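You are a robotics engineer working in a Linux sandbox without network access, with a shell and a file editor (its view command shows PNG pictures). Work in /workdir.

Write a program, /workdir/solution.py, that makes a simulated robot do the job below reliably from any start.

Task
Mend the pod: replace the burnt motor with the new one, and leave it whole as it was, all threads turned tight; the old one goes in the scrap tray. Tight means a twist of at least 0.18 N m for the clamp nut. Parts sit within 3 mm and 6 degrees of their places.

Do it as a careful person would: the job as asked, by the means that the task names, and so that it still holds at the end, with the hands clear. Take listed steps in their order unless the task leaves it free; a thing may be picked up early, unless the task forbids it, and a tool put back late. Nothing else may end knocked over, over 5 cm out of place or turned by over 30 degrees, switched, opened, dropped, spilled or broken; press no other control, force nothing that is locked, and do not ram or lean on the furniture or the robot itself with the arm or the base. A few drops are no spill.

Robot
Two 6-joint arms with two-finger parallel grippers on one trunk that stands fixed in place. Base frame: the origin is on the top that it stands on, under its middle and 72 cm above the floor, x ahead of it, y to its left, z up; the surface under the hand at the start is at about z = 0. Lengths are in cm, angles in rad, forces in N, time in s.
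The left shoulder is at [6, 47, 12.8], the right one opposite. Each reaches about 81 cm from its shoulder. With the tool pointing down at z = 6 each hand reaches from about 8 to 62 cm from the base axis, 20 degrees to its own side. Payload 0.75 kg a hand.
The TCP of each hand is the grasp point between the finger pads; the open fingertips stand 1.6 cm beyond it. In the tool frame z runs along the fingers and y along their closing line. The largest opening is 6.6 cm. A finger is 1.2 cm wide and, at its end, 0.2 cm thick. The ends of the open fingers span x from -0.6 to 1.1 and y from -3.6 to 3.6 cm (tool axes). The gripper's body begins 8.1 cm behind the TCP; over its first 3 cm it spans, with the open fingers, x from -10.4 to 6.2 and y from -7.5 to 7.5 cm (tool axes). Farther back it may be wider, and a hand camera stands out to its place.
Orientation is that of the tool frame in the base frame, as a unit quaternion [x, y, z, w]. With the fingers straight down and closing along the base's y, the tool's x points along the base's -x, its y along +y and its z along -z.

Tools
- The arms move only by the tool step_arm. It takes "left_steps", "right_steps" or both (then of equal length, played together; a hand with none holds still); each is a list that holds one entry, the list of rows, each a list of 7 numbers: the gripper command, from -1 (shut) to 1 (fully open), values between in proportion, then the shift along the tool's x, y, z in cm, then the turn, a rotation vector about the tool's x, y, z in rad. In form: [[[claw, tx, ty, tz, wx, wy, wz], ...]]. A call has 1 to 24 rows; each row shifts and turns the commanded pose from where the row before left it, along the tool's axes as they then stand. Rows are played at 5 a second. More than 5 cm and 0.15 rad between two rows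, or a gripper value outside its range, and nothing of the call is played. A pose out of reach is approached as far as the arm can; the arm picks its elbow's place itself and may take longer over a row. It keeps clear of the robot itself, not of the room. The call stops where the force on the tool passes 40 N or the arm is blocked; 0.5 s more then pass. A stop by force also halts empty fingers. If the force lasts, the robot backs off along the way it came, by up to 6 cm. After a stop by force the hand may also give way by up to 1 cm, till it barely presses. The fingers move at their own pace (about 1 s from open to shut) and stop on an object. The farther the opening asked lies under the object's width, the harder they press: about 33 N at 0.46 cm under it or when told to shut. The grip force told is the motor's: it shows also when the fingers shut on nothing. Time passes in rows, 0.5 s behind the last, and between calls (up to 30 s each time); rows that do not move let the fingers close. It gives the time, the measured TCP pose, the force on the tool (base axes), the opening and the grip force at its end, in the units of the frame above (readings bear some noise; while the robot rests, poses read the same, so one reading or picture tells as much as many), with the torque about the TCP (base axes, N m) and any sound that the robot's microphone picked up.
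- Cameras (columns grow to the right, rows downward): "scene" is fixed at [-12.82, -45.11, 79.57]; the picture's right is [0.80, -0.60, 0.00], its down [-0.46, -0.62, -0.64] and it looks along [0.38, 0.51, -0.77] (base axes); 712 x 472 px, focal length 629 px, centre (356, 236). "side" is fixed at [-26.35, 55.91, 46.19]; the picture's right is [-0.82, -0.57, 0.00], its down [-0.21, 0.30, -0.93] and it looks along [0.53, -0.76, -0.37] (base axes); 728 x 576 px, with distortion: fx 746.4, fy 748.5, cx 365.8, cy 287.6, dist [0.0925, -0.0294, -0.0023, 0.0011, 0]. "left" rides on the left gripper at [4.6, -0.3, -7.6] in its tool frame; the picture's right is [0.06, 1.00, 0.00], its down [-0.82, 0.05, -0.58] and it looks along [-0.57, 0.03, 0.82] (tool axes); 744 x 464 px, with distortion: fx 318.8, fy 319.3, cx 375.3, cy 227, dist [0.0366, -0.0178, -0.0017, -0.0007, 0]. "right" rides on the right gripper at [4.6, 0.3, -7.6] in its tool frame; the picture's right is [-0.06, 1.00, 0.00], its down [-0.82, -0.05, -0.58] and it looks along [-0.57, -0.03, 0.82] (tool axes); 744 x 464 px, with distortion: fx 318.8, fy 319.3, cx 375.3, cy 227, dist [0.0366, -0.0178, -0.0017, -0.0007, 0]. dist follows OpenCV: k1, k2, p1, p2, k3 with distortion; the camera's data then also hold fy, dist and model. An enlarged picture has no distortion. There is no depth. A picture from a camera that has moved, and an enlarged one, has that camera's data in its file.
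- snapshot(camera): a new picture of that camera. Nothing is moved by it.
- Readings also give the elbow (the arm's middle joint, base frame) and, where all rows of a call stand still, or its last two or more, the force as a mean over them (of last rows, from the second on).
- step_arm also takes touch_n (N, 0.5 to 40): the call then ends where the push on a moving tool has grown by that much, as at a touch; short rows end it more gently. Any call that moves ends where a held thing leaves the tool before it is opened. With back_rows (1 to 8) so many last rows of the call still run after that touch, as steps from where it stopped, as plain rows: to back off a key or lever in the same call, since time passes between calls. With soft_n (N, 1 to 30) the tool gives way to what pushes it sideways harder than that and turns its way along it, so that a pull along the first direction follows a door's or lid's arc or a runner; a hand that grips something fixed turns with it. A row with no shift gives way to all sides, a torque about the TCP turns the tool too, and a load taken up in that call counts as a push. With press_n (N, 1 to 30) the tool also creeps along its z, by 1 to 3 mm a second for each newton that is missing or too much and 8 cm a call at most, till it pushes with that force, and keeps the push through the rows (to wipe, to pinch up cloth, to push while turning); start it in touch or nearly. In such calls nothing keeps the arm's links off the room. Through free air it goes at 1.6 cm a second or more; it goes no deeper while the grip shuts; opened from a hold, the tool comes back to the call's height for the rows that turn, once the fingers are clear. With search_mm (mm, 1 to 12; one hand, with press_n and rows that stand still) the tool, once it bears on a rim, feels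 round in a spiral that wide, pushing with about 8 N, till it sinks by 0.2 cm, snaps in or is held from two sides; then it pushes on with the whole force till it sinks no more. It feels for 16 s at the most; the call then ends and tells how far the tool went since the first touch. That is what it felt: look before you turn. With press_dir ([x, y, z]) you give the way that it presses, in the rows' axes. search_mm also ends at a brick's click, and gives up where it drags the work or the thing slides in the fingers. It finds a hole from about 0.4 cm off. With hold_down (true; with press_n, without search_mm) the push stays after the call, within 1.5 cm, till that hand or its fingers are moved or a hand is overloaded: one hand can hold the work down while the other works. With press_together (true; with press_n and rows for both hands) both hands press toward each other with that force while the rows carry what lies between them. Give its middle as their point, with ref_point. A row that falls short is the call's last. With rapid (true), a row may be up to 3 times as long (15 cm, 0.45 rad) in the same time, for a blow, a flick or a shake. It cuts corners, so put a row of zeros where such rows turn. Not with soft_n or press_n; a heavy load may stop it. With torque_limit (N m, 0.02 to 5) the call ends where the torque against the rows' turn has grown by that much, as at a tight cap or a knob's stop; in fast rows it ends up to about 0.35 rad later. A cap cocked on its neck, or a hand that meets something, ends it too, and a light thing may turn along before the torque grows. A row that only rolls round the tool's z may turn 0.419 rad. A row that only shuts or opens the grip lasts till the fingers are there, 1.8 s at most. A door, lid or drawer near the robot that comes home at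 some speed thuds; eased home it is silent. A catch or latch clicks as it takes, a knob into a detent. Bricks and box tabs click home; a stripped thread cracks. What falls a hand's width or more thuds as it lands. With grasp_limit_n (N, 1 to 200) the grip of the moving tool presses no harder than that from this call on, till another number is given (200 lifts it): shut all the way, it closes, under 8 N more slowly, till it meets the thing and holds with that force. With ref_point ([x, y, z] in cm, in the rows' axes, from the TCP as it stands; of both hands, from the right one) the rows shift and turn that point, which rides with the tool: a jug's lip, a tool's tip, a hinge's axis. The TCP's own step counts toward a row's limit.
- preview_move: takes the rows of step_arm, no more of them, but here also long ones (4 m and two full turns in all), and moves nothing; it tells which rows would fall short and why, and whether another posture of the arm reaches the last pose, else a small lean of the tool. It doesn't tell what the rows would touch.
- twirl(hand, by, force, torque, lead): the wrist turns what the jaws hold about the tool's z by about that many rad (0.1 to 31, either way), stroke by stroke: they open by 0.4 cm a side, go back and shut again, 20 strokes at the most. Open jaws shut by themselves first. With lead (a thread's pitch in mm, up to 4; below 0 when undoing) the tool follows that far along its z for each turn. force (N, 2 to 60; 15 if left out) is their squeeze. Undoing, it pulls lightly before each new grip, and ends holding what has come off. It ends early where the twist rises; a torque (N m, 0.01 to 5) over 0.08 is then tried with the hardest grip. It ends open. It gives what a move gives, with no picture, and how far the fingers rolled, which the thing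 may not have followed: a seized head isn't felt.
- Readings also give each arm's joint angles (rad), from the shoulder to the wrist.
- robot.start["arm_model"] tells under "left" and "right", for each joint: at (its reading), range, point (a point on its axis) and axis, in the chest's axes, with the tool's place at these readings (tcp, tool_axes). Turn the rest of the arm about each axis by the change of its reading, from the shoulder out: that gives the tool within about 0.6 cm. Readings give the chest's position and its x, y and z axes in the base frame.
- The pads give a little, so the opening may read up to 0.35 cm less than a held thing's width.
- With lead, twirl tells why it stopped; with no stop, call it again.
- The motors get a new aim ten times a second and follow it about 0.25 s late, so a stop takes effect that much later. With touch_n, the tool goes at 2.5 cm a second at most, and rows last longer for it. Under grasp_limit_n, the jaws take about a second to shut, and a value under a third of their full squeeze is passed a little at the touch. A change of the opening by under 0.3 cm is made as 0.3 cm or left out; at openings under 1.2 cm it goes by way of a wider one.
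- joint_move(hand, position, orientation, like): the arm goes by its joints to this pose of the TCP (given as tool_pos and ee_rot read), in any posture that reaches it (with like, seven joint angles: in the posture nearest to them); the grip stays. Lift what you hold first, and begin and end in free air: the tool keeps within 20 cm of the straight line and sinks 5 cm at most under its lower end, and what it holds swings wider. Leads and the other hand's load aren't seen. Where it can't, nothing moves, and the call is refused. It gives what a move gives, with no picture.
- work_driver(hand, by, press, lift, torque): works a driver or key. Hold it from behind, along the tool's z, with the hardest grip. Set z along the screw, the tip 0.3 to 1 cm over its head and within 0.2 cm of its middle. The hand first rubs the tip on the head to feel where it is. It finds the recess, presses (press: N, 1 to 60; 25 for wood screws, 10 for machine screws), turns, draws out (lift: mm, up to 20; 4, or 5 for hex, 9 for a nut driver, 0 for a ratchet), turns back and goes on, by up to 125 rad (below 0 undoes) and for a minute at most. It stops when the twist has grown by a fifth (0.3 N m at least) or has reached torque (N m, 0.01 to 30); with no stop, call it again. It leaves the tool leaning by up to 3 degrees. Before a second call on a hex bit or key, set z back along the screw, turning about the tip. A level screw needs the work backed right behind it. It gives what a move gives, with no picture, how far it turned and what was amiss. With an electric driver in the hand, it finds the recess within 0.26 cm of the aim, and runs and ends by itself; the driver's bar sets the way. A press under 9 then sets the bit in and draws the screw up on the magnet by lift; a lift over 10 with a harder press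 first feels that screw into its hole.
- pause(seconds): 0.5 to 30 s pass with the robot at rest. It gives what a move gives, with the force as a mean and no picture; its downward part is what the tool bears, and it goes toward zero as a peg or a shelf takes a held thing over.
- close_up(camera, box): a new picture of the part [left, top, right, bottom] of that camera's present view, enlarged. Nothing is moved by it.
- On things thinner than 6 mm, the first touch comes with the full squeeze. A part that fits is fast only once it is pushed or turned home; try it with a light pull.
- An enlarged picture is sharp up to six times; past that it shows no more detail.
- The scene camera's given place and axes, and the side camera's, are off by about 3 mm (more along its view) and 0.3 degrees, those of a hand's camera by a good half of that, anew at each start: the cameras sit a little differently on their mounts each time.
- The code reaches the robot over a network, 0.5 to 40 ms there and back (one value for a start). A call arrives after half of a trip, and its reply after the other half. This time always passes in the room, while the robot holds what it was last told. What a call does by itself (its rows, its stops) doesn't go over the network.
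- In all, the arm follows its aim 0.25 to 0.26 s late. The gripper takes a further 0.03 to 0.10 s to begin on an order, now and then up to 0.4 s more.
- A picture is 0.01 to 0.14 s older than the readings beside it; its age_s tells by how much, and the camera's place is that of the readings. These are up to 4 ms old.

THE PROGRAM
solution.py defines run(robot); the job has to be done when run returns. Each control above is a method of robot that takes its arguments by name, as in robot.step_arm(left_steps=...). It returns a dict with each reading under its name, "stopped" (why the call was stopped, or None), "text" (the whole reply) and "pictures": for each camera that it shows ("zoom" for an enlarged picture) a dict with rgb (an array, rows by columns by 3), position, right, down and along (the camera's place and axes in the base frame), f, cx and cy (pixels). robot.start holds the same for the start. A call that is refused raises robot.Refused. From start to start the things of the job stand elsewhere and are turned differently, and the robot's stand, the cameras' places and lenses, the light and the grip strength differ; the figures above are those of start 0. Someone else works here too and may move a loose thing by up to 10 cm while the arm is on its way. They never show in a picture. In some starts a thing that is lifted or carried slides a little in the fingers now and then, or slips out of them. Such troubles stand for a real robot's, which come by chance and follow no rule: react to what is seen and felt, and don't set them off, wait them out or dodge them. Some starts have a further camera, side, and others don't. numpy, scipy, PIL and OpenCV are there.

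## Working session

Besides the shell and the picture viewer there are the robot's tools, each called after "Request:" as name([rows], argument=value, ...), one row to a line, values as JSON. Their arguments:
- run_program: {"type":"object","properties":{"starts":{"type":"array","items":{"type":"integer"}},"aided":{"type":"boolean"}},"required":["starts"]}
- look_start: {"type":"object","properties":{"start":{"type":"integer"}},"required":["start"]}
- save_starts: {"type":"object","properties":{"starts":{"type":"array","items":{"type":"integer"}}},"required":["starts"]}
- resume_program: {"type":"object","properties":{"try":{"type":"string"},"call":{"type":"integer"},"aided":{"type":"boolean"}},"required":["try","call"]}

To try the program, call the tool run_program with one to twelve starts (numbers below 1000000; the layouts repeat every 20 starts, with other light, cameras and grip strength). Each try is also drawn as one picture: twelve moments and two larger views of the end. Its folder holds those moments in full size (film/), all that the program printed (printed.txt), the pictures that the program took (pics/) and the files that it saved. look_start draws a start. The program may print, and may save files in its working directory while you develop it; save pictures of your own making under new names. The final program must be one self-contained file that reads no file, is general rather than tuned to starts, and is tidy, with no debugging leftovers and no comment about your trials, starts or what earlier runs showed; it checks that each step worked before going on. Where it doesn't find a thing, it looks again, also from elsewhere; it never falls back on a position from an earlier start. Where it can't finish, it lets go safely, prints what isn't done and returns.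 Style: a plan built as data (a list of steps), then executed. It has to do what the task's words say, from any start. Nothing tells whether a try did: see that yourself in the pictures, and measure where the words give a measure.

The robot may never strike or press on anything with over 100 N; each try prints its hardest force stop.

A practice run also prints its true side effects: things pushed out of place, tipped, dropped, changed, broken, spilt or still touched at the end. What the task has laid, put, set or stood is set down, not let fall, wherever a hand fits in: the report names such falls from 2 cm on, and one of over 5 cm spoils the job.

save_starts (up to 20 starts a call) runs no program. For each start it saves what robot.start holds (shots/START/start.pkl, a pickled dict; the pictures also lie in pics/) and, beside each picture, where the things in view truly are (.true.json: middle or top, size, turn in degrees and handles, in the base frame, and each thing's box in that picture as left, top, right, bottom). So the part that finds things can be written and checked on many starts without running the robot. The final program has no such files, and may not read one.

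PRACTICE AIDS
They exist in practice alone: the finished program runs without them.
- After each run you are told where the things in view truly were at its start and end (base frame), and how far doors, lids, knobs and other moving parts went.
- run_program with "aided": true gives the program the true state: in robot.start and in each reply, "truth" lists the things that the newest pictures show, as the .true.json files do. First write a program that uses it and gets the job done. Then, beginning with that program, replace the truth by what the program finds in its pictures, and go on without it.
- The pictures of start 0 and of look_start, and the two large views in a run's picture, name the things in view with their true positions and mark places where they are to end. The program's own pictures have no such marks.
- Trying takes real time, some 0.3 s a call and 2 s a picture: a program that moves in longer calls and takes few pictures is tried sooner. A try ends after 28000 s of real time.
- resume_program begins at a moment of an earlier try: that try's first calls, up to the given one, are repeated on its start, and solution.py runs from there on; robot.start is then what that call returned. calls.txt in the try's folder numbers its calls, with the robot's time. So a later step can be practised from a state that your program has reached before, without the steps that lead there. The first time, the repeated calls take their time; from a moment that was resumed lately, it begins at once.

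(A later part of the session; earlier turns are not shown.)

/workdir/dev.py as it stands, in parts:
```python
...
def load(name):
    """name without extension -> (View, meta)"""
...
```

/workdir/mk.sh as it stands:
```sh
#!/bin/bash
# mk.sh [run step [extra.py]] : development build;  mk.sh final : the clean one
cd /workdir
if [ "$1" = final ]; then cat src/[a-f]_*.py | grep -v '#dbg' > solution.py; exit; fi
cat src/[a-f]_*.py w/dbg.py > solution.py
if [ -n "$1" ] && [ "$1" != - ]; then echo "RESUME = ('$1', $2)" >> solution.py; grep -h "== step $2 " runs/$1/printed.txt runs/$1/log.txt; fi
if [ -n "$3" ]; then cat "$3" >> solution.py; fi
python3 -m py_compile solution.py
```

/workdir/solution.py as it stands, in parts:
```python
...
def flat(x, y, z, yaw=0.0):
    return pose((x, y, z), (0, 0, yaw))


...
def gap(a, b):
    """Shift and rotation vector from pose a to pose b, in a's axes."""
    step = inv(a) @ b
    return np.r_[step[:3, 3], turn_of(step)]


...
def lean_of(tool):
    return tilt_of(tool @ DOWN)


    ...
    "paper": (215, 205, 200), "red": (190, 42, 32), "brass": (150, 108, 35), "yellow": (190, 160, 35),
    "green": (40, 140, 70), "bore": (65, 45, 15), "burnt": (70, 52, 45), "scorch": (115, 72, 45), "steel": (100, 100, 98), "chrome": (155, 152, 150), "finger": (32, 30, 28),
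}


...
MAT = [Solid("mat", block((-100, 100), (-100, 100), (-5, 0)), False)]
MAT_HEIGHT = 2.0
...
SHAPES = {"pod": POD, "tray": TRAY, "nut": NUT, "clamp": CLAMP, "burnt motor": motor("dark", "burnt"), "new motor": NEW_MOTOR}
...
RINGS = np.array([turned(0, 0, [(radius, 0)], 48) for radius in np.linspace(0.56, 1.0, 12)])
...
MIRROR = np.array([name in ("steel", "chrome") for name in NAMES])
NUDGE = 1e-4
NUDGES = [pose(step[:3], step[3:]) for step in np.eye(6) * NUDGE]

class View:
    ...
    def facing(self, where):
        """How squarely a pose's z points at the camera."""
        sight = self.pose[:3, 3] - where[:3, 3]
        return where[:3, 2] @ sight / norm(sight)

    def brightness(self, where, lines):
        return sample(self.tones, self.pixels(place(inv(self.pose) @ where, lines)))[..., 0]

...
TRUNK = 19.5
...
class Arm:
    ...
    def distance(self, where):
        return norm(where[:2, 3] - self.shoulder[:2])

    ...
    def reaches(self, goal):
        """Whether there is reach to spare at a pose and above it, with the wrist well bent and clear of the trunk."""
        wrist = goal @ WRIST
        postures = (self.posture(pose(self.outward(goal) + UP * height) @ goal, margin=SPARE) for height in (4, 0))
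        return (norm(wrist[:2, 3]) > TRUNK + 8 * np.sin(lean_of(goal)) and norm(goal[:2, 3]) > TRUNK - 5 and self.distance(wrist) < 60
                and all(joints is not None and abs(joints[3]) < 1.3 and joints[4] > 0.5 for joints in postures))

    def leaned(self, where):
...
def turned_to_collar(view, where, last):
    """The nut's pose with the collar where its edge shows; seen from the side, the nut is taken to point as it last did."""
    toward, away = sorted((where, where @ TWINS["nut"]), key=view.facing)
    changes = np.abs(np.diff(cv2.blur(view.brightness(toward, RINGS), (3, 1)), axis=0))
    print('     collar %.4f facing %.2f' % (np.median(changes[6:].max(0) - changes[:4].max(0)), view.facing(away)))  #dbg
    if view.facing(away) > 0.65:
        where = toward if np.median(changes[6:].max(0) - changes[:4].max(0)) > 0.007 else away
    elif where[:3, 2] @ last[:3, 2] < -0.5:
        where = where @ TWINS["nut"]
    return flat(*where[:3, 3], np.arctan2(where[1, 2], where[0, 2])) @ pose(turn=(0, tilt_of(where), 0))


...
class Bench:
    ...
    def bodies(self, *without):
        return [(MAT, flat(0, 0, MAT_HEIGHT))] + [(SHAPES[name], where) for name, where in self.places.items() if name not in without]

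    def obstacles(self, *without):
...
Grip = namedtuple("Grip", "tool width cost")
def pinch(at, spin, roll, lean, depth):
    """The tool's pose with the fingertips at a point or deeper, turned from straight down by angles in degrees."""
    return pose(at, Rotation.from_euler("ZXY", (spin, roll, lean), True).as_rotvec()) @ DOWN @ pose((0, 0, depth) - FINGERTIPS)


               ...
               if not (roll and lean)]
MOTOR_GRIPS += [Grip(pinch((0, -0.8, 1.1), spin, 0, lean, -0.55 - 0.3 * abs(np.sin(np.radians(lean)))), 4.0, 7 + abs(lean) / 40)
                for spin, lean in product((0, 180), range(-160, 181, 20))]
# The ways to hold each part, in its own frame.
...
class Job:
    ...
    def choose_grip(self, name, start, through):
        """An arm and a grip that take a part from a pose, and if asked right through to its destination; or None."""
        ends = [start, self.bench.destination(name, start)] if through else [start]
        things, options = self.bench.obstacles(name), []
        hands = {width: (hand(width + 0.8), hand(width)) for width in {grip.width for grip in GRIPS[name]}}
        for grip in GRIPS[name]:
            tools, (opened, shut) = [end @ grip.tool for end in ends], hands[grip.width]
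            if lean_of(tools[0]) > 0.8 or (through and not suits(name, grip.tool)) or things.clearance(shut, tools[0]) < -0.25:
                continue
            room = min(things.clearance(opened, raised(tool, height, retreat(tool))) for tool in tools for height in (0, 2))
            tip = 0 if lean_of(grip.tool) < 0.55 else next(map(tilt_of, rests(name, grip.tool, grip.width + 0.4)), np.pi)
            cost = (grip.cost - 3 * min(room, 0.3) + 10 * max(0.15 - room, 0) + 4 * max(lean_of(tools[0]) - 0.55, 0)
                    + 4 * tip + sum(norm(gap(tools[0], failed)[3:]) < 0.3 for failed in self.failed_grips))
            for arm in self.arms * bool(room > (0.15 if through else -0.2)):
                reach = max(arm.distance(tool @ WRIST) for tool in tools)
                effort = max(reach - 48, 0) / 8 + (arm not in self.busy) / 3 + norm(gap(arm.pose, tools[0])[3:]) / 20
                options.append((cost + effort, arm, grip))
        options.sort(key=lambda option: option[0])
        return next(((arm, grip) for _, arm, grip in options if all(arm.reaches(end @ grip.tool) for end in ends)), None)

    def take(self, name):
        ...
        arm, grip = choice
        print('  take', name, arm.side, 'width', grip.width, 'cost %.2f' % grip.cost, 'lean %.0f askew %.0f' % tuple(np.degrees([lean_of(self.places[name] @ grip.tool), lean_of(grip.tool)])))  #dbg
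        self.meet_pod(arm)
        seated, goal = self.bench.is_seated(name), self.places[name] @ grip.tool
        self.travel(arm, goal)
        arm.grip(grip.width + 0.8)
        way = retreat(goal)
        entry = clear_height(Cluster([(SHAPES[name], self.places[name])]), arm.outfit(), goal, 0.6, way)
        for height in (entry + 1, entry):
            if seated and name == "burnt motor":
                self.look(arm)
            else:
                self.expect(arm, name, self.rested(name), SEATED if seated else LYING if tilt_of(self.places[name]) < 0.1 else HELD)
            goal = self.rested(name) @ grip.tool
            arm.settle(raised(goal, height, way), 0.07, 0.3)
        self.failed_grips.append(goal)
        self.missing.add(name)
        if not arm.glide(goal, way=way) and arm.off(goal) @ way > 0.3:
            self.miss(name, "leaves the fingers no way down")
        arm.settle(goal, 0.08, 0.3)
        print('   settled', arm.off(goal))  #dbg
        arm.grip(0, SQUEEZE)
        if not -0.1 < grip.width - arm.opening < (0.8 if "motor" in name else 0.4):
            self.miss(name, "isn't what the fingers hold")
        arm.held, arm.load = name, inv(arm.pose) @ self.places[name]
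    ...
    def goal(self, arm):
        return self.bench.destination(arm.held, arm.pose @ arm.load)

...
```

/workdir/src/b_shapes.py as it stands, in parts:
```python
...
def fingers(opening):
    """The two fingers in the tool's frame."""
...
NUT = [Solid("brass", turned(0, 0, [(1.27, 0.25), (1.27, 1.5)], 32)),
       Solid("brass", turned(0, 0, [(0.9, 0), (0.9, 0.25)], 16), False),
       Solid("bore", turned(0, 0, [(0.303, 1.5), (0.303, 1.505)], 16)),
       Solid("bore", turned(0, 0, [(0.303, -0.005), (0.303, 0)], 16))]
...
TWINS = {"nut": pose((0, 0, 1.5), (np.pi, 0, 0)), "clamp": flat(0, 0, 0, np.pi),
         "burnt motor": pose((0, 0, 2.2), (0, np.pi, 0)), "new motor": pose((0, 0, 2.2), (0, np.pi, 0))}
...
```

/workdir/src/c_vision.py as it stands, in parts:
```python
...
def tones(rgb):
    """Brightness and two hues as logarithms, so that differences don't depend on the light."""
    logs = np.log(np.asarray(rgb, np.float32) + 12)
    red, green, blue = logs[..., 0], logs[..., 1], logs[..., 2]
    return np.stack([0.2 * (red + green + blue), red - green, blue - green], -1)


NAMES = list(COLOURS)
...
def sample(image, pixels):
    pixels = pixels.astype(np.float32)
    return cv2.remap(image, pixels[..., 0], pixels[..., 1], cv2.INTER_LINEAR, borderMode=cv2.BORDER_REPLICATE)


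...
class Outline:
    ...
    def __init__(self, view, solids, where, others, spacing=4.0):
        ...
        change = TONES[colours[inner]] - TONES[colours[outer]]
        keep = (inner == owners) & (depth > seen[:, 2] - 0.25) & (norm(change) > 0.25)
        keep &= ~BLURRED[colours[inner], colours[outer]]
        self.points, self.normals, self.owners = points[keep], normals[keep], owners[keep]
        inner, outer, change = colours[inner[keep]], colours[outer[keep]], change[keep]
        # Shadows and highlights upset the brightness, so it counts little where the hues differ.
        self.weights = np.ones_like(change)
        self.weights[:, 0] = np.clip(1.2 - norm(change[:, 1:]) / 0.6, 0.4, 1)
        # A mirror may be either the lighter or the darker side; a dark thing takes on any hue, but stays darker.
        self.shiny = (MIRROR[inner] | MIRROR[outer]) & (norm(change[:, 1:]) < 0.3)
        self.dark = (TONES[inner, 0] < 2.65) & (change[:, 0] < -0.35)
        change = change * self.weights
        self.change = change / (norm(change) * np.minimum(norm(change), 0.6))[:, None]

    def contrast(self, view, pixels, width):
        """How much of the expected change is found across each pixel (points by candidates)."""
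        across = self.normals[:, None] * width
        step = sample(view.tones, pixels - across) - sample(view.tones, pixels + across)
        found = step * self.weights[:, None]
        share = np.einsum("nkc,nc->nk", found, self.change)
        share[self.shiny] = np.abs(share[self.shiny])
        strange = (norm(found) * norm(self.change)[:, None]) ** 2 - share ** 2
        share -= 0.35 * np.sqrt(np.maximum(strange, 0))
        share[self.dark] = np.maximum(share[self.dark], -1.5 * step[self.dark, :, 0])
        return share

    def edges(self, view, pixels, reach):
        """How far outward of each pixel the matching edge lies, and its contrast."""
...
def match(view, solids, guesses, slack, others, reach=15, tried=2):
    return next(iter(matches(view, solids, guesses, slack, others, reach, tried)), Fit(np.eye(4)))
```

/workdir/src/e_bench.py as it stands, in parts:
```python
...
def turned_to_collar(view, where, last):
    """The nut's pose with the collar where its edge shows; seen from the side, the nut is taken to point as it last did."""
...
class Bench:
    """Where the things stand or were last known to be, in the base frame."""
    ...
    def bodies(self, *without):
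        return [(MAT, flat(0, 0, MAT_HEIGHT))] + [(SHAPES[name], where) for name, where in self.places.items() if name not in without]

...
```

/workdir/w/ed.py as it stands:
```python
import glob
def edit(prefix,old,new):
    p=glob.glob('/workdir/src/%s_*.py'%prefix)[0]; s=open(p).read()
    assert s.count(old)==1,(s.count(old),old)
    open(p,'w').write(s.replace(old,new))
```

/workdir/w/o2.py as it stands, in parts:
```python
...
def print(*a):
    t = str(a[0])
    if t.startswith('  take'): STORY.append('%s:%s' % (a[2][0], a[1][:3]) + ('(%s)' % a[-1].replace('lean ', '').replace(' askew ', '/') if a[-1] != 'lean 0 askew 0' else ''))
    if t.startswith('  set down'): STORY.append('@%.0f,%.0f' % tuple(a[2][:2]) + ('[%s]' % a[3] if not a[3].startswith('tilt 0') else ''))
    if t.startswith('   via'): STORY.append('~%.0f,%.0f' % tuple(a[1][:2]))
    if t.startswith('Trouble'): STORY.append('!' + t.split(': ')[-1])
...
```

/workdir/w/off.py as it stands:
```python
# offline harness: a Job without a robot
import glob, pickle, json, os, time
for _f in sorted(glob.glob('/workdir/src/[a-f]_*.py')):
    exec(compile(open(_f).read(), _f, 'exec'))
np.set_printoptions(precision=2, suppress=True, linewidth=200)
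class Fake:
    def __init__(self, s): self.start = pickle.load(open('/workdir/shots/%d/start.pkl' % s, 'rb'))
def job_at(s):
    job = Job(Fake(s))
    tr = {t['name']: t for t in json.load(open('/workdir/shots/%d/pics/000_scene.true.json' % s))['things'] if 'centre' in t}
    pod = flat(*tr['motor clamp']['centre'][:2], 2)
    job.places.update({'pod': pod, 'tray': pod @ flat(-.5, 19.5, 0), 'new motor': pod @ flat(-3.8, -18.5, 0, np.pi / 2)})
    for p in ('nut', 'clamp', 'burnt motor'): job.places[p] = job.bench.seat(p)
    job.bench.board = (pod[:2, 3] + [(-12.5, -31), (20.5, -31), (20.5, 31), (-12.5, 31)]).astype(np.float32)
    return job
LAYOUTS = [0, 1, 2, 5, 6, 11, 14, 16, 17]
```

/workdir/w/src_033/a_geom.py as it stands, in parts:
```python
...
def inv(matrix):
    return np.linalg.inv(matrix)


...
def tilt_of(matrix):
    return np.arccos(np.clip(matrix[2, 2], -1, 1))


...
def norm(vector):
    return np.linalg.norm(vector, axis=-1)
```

View /workdir/w/t.png

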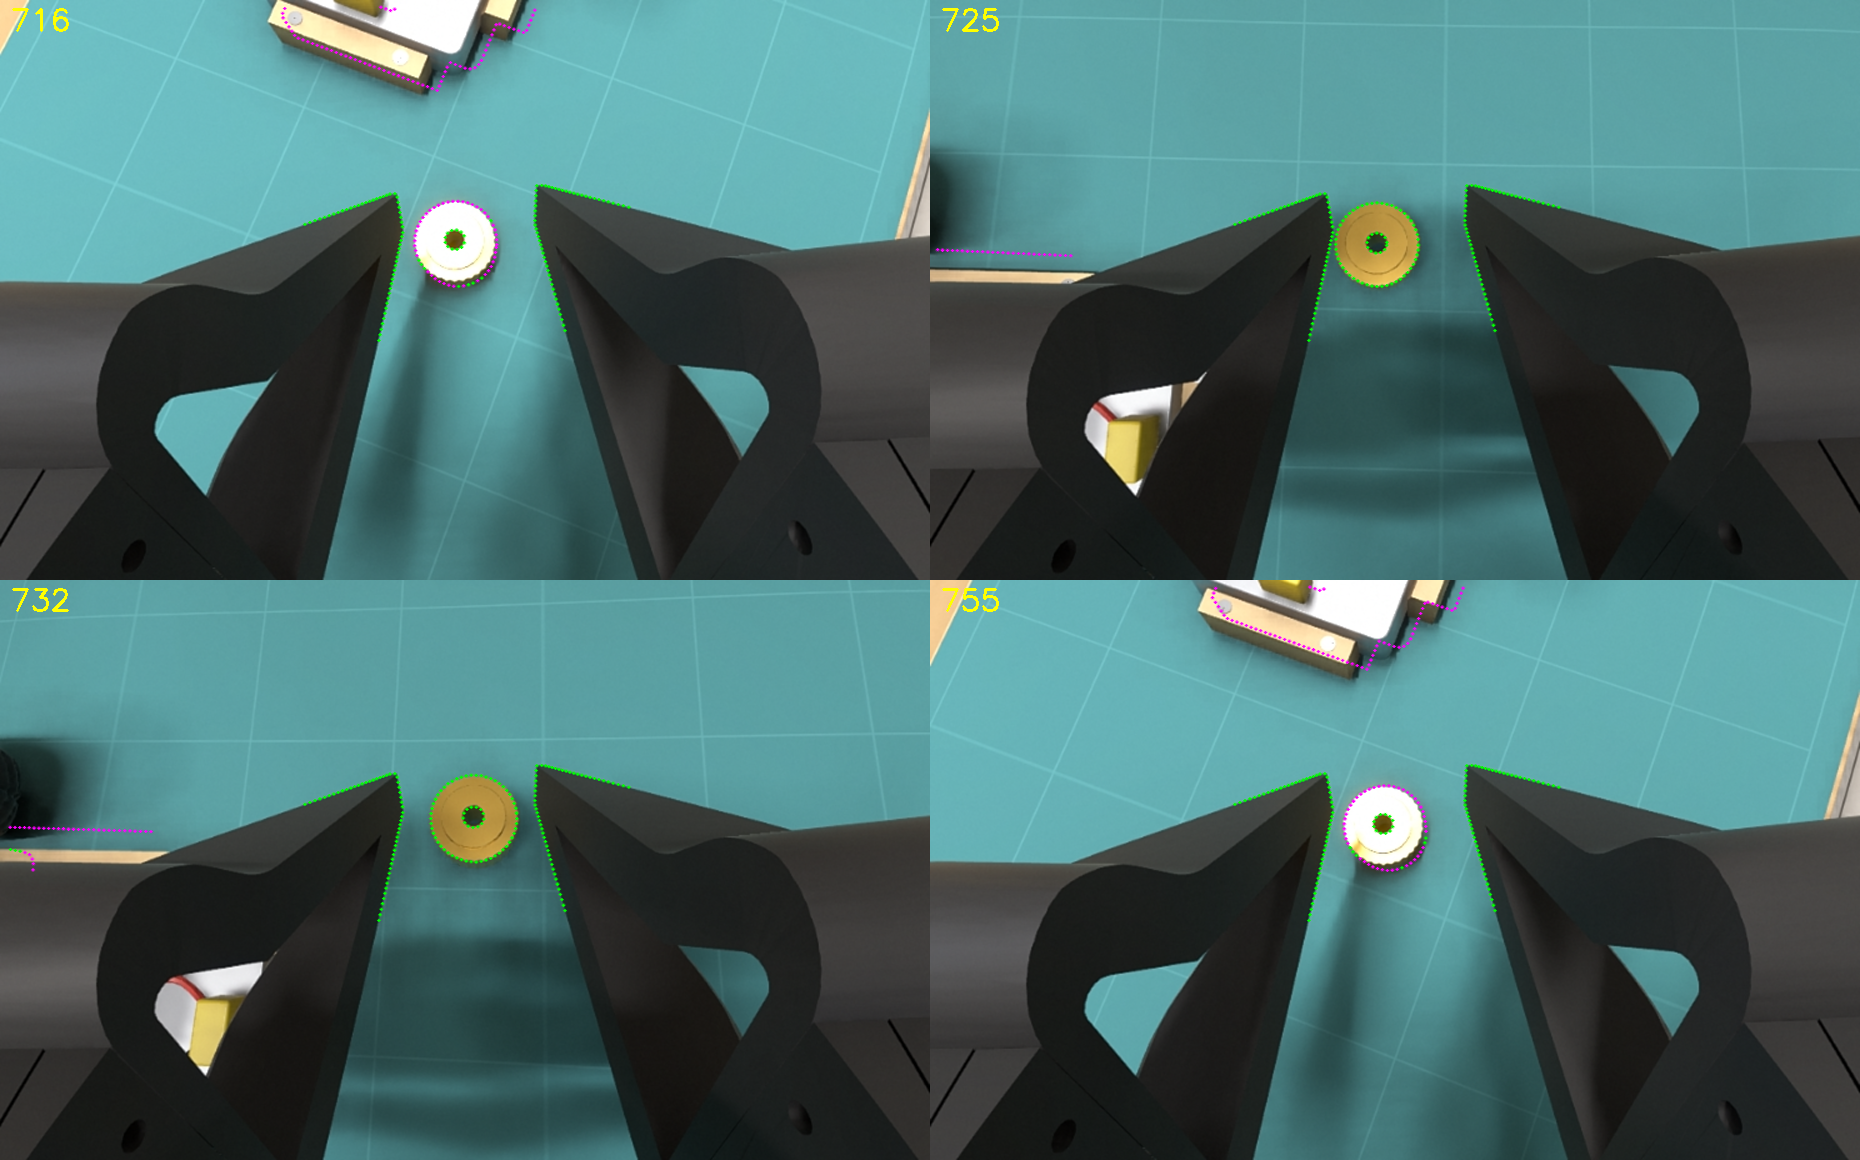

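```bash
cd /workdir; cp -r src w/src_035; python3 - <<'E'
exec(open('/workdir/w/ed.py').read())
edit('c', '''        # A mirror may be either the lighter or the darker side; a dark thing takes on any hue, but stays darker.
''','''        # A mirror may be the lighter or the darker side; a dark thing takes on any hue; brass may glare white.
''')
edit('c','''        change = change * self.weights
''','''        self.brass = inner == NAMES.index("brass")
        change = change * self.weights
''')
edit('c','''        step = sample(view.tones, pixels - across) - sample(view.tones, pixels + across)
''','''        inside = sample(view.tones, pixels - across)
        step = inside - sample(view.tones, pixels + across)
''')
edit('c','''        return share

''','''        glare = self.brass[:, None] & (inside[..., 0] > 3.25)
        return np.where(glare, np.maximum(share, 2.5 * step[..., 0]), share)

''')
E
cat > w/gl.py <<'E'
exec(open('/workdir/dev.py').read())
for n in (716,755,725,732):
    v,m=load('runs/035_start320/p%04d'%n); v.pose=m['pose']; v.foreground=[(fingers(m['opening']),inv(m['mount']))]
    b=Bench(); b.places=dict(m['places'])
    fit=match(v,NUT,[m['guess']],m['slack'],b.bodies('nut'),36,3)
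    print(n,fit.share,fit.count,(inv(m['places']['pod'])@fit.where)[:3,3], tones([255,255,255]))
    toward, away = sorted((fit.where, fit.where @ TWINS["nut"]), key=v.facing)
    w=turned_to_collar(v,fit.where,fit.where); print(np.degrees(tilt_of(w)))
E
python3 w/gl.py
cat > w/reg.py <<'E'
# compare all stored part sightings between two source versions
import sys,glob,pickle,numpy as np,cv2,os,json
def env(src):
    g={}
    for f in sorted(glob.glob(src+'/[a-e]_*.py')): exec(compile(open(f).read(),f,'exec'),g)
    return g
A,B=env(sys.argv[1]),env(sys.argv[2]); res={}
for run in sys.argv[3:]:
  for f in sorted(glob.glob('runs/%s_*/p*.pkl'%run)):
    m=pickle.load(open(f,'rb'))
    if 'part' not in m or 'guess' not in m: continue
    name=m['part'][0]
    if name=='tray': continue
    pic=dict(m['pic']); pic['rgb']=cv2.imread(f[:-4]+'.png')[:,:,::-1].copy(); out=[]
    for g in (A,B):
        v=g['View'](pic,m['cam']); v.pose=m['pose']; v.foreground=[(g['fingers'](m['opening']),g['inv'](m['mount']))]
        b=g['Bench'](); b.places=dict(m['places'])
        out.append(g['match'](v,g['SHAPES'][name],[m['guess']],m['slack'],b.bodies(name),9 if m['slack']==g['SEATED'] else 36,3))
    d=np.linalg.norm(out[0].where[:3,3]-out[1].where[:3,3])
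    res.setdefault(name,[]).append((d,out[1].share-out[0].share))
    if d>0.04 or abs(out[1].share-out[0].share)>0.1: print(f,name,'%.2f'%d,'%.2f/%d -> %.2f/%d'%(out[0].share,out[0].count,out[1].share,out[1].count))
for k,a in res.items(): a=np.array(a); print(k,len(a),a.mean(0),np.abs(a).max(0))
E
OMP_NUM_THREADS=1 timeout 550 python3 w/reg.py w/src_035 src 035 | tail -40
```

```text
716 1.0 48 [  5.451 -12.91    1.266] [3.352 0.    0.   ]
     collar 0.0063 facing 0.98
1.898990606186895
755 0.9787234042553191 46 [  5.425 -13.137   1.207] [3.352 0.    0.   ]
     collar 0.0054 facing 0.98
1.8747390154423578
725 1.0 65 [  5.549 -12.02    1.597] [3.352 0.    0.   ]
     collar 0.0283 facing 0.99
174.66135241270266
732 1.0 67 [  5.438 -11.943   1.505] [3.352 0.    0.   ]
     collar 0.0249 facing 0.99
170.62919231669784
runs/035_start320/p0506.pkl nut 0.02 0.74/46 -> 0.95/59
runs/035_start320/p0513.pkl nut 0.14 0.84/56 -> 0.99/66
runs/035_start320/p0716.pkl nut 0.23 0.28/18 -> 1.00/48
runs/035_start320/p0755.pkl nut 0.30 0.29/19 -> 0.98/46
runs/035_start320/p0761.pkl nut 0.33 0.34/22 -> 0.96/48
runs/035_start320/p0775.pkl nut 0.17 0.56/35 -> 0.87/48
runs/035_start320/p0784.pkl nut 0.17 0.49/33 -> 0.98/51
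runs/035_start321/p0538.pkl nut 0.12 0.42/27 -> 0.91/59
runs/035_start322/p0507.pkl nut 0.00 0.67/45 -> 0.81/54
runs/035_start322/p0562.pkl nut 0.06 0.74/28 -> 0.69/27
runs/035_start337/p0531.pkl nut 0.05 0.26/18 -> 1.00/68
nut 231 [0.00691361 0.02050926] [0.33010794 0.73913043]
clamp 93 [0. 0.] [0. 0.]
burnt motor 40 [0. 0.] [0. 0.]
new motor 73 [0.0005839  0.00149327] [0.01199037 0.03448276]
```

```bash
cd /workdir; grep -h -A14 "width 4.0" runs/0*/log.txt | grep -v glide | cut -c1-200 | head -60; cat w/drop.py; cat w/o3.py | head -50
```

```text
  take burnt motor left width 4.0 cost 7.00 lean 0 askew 0
   rise 4.48 [-0.6  0.  -2.9]
   travel off [-0.15 -0.05  0.51]
   travel off [-0.02  0.19 -0.64]
   look p208 l 0.84/437 tcp [-2.78  5.02 10.2 ] yaw -72 err [-0.6  -1.65 -0.15] [-1.74 -0.42 -0.22] w 6.6
   mount left [-0.1   0.18 -0.15  0.   -0.   -0.  ] 0.88 108
   travel off [-0.32 -0.   -0.62]
   look p212 l 0.00/0 tcp [13.23  6.35  5.22] yaw -1 err [-0.6  -1.65 -0.15] [-1.74 -0.42 -0.22] w 4.79
   sight burnt motor 0.96/110 moved [-0.34  0.02 -0.1 ] [0.71 0.16 0.4 ] in pod [12.71  7.27 -0.1 ] [0.7  0.17 0.18] | true [13.1  7.2  1.1] yaw 0.0 tilt 0
   look p215 l 0.00/0 tcp [13.14  6.47  5.17] yaw -0 err [-0.6  -1.65 -0.15] [-1.74 -0.42 -0.22] w 4.79
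   sight burnt motor 0.96/109 moved [-0.03 -0.02 -0.01] [0.67 0.33 0.14] in pod [12.69  7.25 -0.11] [0.67 0.33 0.32] | true [13.1  7.2  1.1] yaw 0.0 tilt 0
--
  take new motor right width 4.0 cost 7.00 lean 0 askew 0
   rise 2.59 [ 0.5 -0.1 -3.1]
   travel off [-0.1   0.    0.03]
   travel off [ 0.08 -0.22 -0.05]
   look p285 r 0.82/184 tcp [ -3.33 -18.29   5.47] yaw 89 err [-0.33 -1.21  0.02] [ 0.53  2.09 -1.08] w 4.79
   sight new motor 0.92/49 moved [-0.04  0.15  0.07] [ 0.15 -0.35 -0.25] in pod [ -3.78 -18.48   0.07] [-0.16 -0.39 90.08] | true [ -3.8 -18.5   1.1] yaw 90.0 tilt 0
   look p290 r 0.82/190 tcp [ -2.94 -18.06   5.31] yaw 90 err [-0.29 -1.23 -0.02] [ 0.5   2.06 -1.08] w 4.79
   sight new motor 0.88/53 moved [ 0.02  0.02 -0.04] [-0.02 -0.23 -0.2 ] in pod [ -3.76 -18.46   0.03] [-0.2  -0.16 89.88] | true [ -3.8 -18.5   1.1] yaw 90.0 tilt 0
--
  take burnt motor left width 4.0 cost 7.00 lean 0 askew 0
   rise 2.54 [ 0.7  0.5 -2.6]
   travel off [-0.27 -0.25  0.28]
   travel off [ 0.    0.25 -0.4 ]
   look p221 l 0.87/345 tcp [-4.77  8.66 10.59] yaw -66 err [-0.17 -0.13 -0.  ] [-1.12  1.34 -3.87] w 6.61
   mount left [ 0.12  0.08 -0.03 -0.   -0.    0.  ] 0.98 119
   travel off [-0.05  0.04 -0.41]
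   look p225 l 0.84/158 tcp [-7.9   6.5   5.28] yaw -1 err [-0.17  0.17 -0.03] [-1.42  1.2  -4.09] w 4.79
   sight burnt motor 0.96/107 moved [ 0.13  0.06 -0.04] [-0.04  0.56  0.49] in pod [-8.12  7.05 -0.04] [-0.05  0.56  0.46] | true [-8.1  7.   1.1] yaw 1.0 tilt 0
--
  take new motor right width 4.0 cost 7.00 lean 0 askew 0
   rise 1.76 [ 0.7 -0.3 -3.3]
   travel off [-0.05  0.02  0.31]
   travel off [ 0.06 -0.11 -0.  ]
   look p270 r 0.79/175 tcp [ -3.06 -18.18   5.58] yaw 91 err [-0.45  0.3   0.02] [ 0.55 -0.89  0.37] w 4.79
   sight new motor 0.89/50 moved [-0.1  -0.    0.03] [-0.03 -0.57 -0.87] in pod [ -3.87 -18.52   0.03] [-0.47 -0.43 89.72] | true [ -3.8 -18.5   1.1] yaw 90.0 tilt 0
   look p274 r 0.82/176 tcp [ -2.9  -18.01   5.61] yaw 89 err [-0.34  0.38 -0.01] [ 0.36 -0.44  0.6 ] w 4.79
   sight new motor 0.89/50 moved [ 0.07  0.06 -0.04] [ 0.01 -0.33  0.16] in pod [ -3.8  -18.46  -0.01] [-0.25 -0.27 89.88] | true [ -3.8 -18.5   1.1] yaw 90.0 tilt 0
--
  take burnt motor left width 4.0 cost 7.00 lean 0 askew 0
   rise 2.45 [-0.4  0.1 -3.5]
   travel off [ 0.01 -0.34  0.23]
   look p212 l 0.97/36 tcp [ 9.63 13.87  6.08] yaw -180 err [-0.68 -0.69  0.07] [-2.17 -0.18 -2.13] w 4.81
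   sight burnt motor 0.95/105 moved [-0.06 -0.09  0.01] [-0.09  0.2  -0.3 ] in pod [10.   14.79  0.01] [-0.09  0.2  -0.06] | true [10.4 15.   1.1] yaw 0.0 tilt 0
   look p219 l 0.94/34 tcp [ 9.6  13.96  5.5 ] yaw -180 err [-0.68 -0.69  0.07] [-2.17 -0.18 -2.13] w 4.81
   sight burnt motor 0.96/110 moved [ 0.02 -0.01  0.  ] [-0.1   0.18 -0.17] in pod [10.02 14.77  0.01] [-0.1   0.18 -0.23] | true [10.4 15.   1.1] yaw 0.0 tilt 0
--
  take new motor right width 4.0 cost 7.00 lean 0 askew 0
   rise 1.85 [-0.3  0.7 -2.8]
   travel off [ 0.02 -0.01  0.08]
   travel off [ 0.1  -0.12 -0.06]
   look p262 r 0.00/0 tcp [ -2.89 -18.94   5.69] yaw -89 err [-0.05 -0.05  0.03] [-0.34  1.27 -0.54] w 4.78
   sight new motor 0.93/53 moved [ 0.02 -0.07  0.05] [-0.16 -0.3  -1.08] in pod [ -3.74 -18.55   0.05] [-0.36 -0.11 89.98] | true [ -3.8 -18.5   1.1] yaw 90.0 tilt 0
   look p264 r 0.00/0 tcp [ -2.94 -18.97   5.6 ] yaw -90 err [-0.05 -0.05  0.03] [-0.34  1.27 -0.54] w 4.78
   sight new motor 0.95/55 moved [0.   0.02 0.02] [-0.1  -0.21 -0.15] in pod [ -3.73 -18.53   0.07] [-0.24 -0.09 89.83] | true [ -3.8 -18.5   1.1] yaw 90.0 tilt 0
--
  take burnt motor left width 4.0 cost 7.00 lean 0 askew 0
   rise 2.56 [-0.1 -0.1 -3.1]
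   travel off [ 0.19 -0.05  0.35]

# ---- test harness: the fingers open at random while a part is carried
_play = Arm.play
_drop = dict(rng=None, left=4, due=None, last=None)
def _dropping_play(self, rows, **options):
    d = _drop
    if d['rng'] is None: d['rng'] = np.random.default_rng(int(abs(self.robot.start['pictures']['scene']['position'][0]) * 1e4) + SEED)
    if not self.held or not d['left']:
        d['last'] = None
        return _play(self, rows, **options)
    if d['last'] != self.held:
        d['last'] = self.held
        d['due'] = int(d['rng'].uniform(6, 62)) if d['rng'].random() < CHANCE.get(self.held, 0) else 10 ** 6
    if d['due'] >= len(rows):
        d['due'] -= len(rows)
        return _play(self, rows, **options)
    k, d['left'] = d['due'], d['left'] - 1
    if k and _play(self, rows[:k], **options): return True
    name, claw, self.held = self.held, self.claw, None
    print('DROP %s at %s' % (name, (inv(JOB.places['pod']) @ self.pose @ self.load)[:3, 3].round(1)))
    self.claw = float(2 * (self.opening + 1.0) / FULL_OPENING - 1)
    _play(self, (list(rows[k:k + 2]) + [np.zeros(6)] * 3)[:4])
    self.claw = claw
    _play(self, [np.zeros(6)] * 6)
    self.aim, self.held, d['last'] = self.joints, name, None
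    if self.opening < 1.0: raise Trouble(f"the {name} left the fingers")
    raise Trouble('regripped')
Arm.play = _dropping_play
_init = Job.__init__
def _keep(self, robot):
    global JOB
    JOB = self; _init(self, robot)
Job.__init__ = _keep
SEED = 0
CHANCE = {'nut': 0.4, 'clamp': 0.5, 'burnt motor': 0.6, 'new motor': 0.6}
# how many resting poses next to other things have no grip
import sys
src=open('/workdir/w/o2.py').read().replace("if __name__ == '__main__':","if False:")
if len(sys.argv)>2: src=src.replace("exec(open('/workdir/w/off.py').read())","exec(open('/workdir/w/off.py').read().replace('/workdir/src/','/workdir/%s/'))"%sys.argv[2])
sys.argv=sys.argv[:2]; exec(src)
rng=np.random.default_rng(1); N=int(sys.argv[1])
for name in ('burnt motor','clamp','nut'):
    bad=[]; t0=time.time(); used={}
    for k in range(N):
        job=job_at(LAYOUTS[k%9]); pod=job.places['pod']
        for p in ('nut','clamp','burnt motor'): job.places.pop(p)
        shape=Cluster([(SHAPES[name],np.eye(4))]); things=Cluster(job.bench.bodies(name)[1:])
        if name=='burnt motor': turn=pose(turn=(0,rng.choice([0,np.pi,np.pi/2,-np.pi/2]),0))
        elif name=='clamp': turn=pose(turn=(rng.choice([0,0,np.pi,np.pi/2,-np.pi/2]),0,0))
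        else: turn=pose(turn=(0,rng.choice([0,np.pi,np.pi/2]),0))
        while True:
            yaw=rng.uniform(0,6.28) if rng.random()<0.6 else rng.integers(4)*np.pi/2+rng.normal()*0.05
            w=flat(*(pod[:2,3]+(rng.uniform(-9,14),rng.uniform(-12,20))),0,yaw)@resting(name,turn)
            rel=(inv(job.places['tray'])@w)[:2,3]
            if 0<things.clearance(shape,w)<0.25 and min(map(job.bench.inset,place(w,shape.points)))>0: break
        job.places[name]=w
        c=job.choose_grip(name,w,True) or job.choose_grip(name,w,False)
        if not c: bad.append('(%.1f,%.1f y%.0f t%.0f L%d)'%(*(w[:2,3]-pod[:2,3]),np.degrees(np.arctan2(w[1,1],w[0,1])),np.degrees(tilt_of(w)),LAYOUTS[k%9]))
        else: used[c[1].width]=used.get(c[1].width,0)+1
    builtins.print(name,len(bad),'of',N,used,'%.1fs each'%((time.time()-t0)/N),' '.join(bad),flush=True)
```

```bash
cd /workdir; python3 - <<'E'
exec(open('/workdir/w/ed.py').read())
edit('f', '''MOTOR_GRIPS += [Grip(pinch((0, -0.8, 1.1), spin, 0, lean, -0.55 - 0.3 * abs(np.sin(np.radians(lean)))), 4.0, 7 + abs(lean) / 40)
''','''MOTOR_GRIPS += [Grip(pinch((0, -0.75, 1.1), spin, 0, lean, -0.55 - 0.3 * abs(np.sin(np.radians(lean)))), 4.15, 7 + abs(lean) / 40)
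''')
edit('f','''                    + 4 * tip + sum(norm(gap(tools[0], failed)[3:]) < 0.3 for failed in self.failed_grips))
''','''                    + 4 * tip + sum(blame for failed, blame in self.failed_grips if norm(gap(tools[0], failed)[3:]) < 0.3))
''')
edit('f','''        for height in (entry + 1, entry):
''','''        self.failed_grips.append((goal, 0.3))
        for height in (entry + 1, entry):
''')
edit('f','''        self.failed_grips.append(goal)
''','''        self.failed_grips.append((goal, 0.7))
''')
edit('c','''(inside[..., 0] > 3.25)''','''(inside[..., 0] > GLARE)''')
edit('c','''NUDGE = 1e-4
''','''GLARE = 3.25
NUDGE = 1e-4
''')
edit('e','''    """The nut's pose with the collar where its edge shows; seen from the side, the nut is taken to point as it last did."""
''','''    """The nut's pose with the collar where its edge shows; where its face can't be read, it points as it last did."""
''')
edit('e','''    changes = np.abs(np.diff(cv2.blur(view.brightness(toward, RINGS), (3, 1)), axis=0))
''','''    face = cv2.blur(view.brightness(toward, RINGS), (3, 1))
    changes = np.abs(np.diff(face, axis=0))
''')
edit('e','''    if view.facing(away) > 0.65:
''','''    if view.facing(away) > 0.65 and np.median(face) < GLARE:
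''')
edit('b','''    "green": (40, 140, 70), "bore": (65, 45, 15), "burnt": (70, 52, 45), "scorch": (115, 72, 45), "steel": (100, 100, 98), "chrome": (155, 152, 150), "finger": (32, 30, 28),
''','''    "green": (40, 140, 70), "bore": (65, 45, 15), "burnt": (70, 52, 45), "scorch": (115, 72, 45),
    "steel": (100, 100, 98), "chrome": (155, 152, 150), "finger": (32, 30, 28),
''')
edit('e','''        return [(MAT, flat(0, 0, MAT_HEIGHT))] + [(SHAPES[name], where) for name, where in self.places.items() if name not in without]
''','''        things = [(SHAPES[name], where) for name, where in self.places.items() if name not in without]
        return [(MAT, flat(0, 0, MAT_HEIGHT))] + things
''')
edit('d','''        return (norm(wrist[:2, 3]) > TRUNK + 8 * np.sin(lean_of(goal)) and norm(goal[:2, 3]) > TRUNK - 5 and self.distance(wrist) < 60
                and all(joints is not None and abs(joints[3]) < 1.3 and joints[4] > 0.5 for joints in postures))
''','''        clear = norm(wrist[:2, 3]) > TRUNK + 8 * np.sin(lean_of(goal)) and norm(goal[:2, 3]) > TRUNK - 5
        return (clear and self.distance(wrist) < 60
                and all(joints is not None and abs(joints[3]) < 1.3 and joints[4] > 0.5 for joints in postures))
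''')
E
python3 w/gl.py; ./mk.sh final; awk 'length>130{print FILENAME": "FNR": "length}' solution.py; python3 w/unused.py; grep -n "failed_grips" src/*; (OMP_NUM_THREADS=1 timeout 500 python3 w/o2.py 0 1 | tail -20); ./mk.sh
```

```text
716 1.0 48 [  5.451 -12.91    1.266] [3.352 0.    0.   ]
     collar 0.0063 facing 0.98
178.10100939381292
755 0.9787234042553191 46 [  5.425 -13.137   1.207] [3.352 0.    0.   ]
     collar 0.0054 facing 0.98
178.12526098455746
725 1.0 65 [  5.549 -12.02    1.597] [3.352 0.    0.   ]
     collar 0.0283 facing 0.99
174.66135241270266
732 1.0 67 [  5.438 -11.943   1.505] [3.352 0.    0.   ]
     collar 0.0249 facing 0.99
170.62919231669784
solution.py: 1274: 132
def run
long lines 1 132
src/f_job.py:73:        self.failed_grips, self.failed_spots = [], []
src/f_job.py:289:                    + 4 * tip + sum(blame for failed, blame in self.failed_grips if norm(gap(tools[0], failed)[3:]) < 0.3))
src/f_job.py:312:        self.failed_grips.append((goal, 0.3))
src/f_job.py:320:        self.failed_grips.append((goal, 0.7))
src/f_job.py:330:        self.failed_grips.clear()
0 0 OK [23.7 -6. ] @10,-6 r:cla @5,-13 r:bur(20/20) @-0,20 r:new(10/10) r:cla r:nut top 11.0 2s
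1 0 OK [33.7 -6. ] @7,-12 r:cla @8,-18 ~13,-3 r:bur(30/30) ~-10,-1 @-0,20 r:new(10/10) r:cla ~11,-6 r:nut top 11.0 2s
2 0 OK [23.7 -1. ] @8,-8 r:cla @6,-14 l:bur @-0,20 r:new(10/10) r:cla r:nut top 11.0 2s
5 0 OK [28.7  4. ] @11,12 ~12,0 l:cla @11,17 l:bur ~-9,-5 @-0,20 r:new(20/20) l:cla l:nut ~13,0 top 12.4 3s
6 0 OK [28.7  9. ] @13,10 ~12,-3 l:cla @11,14 l:bur(10/10) @-0,20 r:new(30/30) l:cla l:nut ~13,-3 top 12.3 3s
11 0 OK [28.7 -1. ] @7,-12 r:cla @8,-18 ~13,-3 l:bur ~-9,-5 @-0,20 r:new(10/10) r:cla ~11,-6 r:nut(20/20) top 11.0 2s
14 0 OK [23.7  4. ] @12,10 ~12,-3 l:cla @12,16 l:bur @-0,20 r:new(20/20) l:cla l:nut ~13,-3 top 12.3 2s
16 0 OK [28.7 -6. ] @9,-8 r:cla @7,-14 r:bur(30/30) @-0,20 r:new(10/10) r:cla r:nut top 11.0 2s
17 0 OK [33.7 -1. ] @3,-13 ~11,-6 r:cla @8,-19 ~10,-8 l:bur ~-9,-1 @-0,20 r:new(20/20) r:cla ~10,-8 r:nut(20/20) ~12,-3 top 11.0 2s
```

```bash
cd /workdir; python3 - <<'E'
exec(open('/workdir/w/ed.py').read())
edit('f', '''MOTOR_GRIPS += [Grip(pinch((0, -0.75, 1.1), spin, 0, lean, -0.55 - 0.3 * abs(np.sin(np.radians(lean)))), 4.15, 7 + abs(lean) / 40)
''','''MOTOR_GRIPS += [Grip(pinch((0, -0.75, 1.1), spin, 0, lean, -0.55 - 0.3 * abs(np.sin(np.radians(lean)))), 4.15,
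                     7 + abs(lean) / 40)
''')
E
./mk.sh - 0 w/drop.py; tail -5 solution.py
```

```text
    global JOB
    JOB = self; _init(self, robot)
Job.__init__ = _keep
SEED = 0
CHANCE = {'nut': 0.4, 'clamp': 0.5, 'burnt motor': 0.6, 'new motor': 0.6}
```

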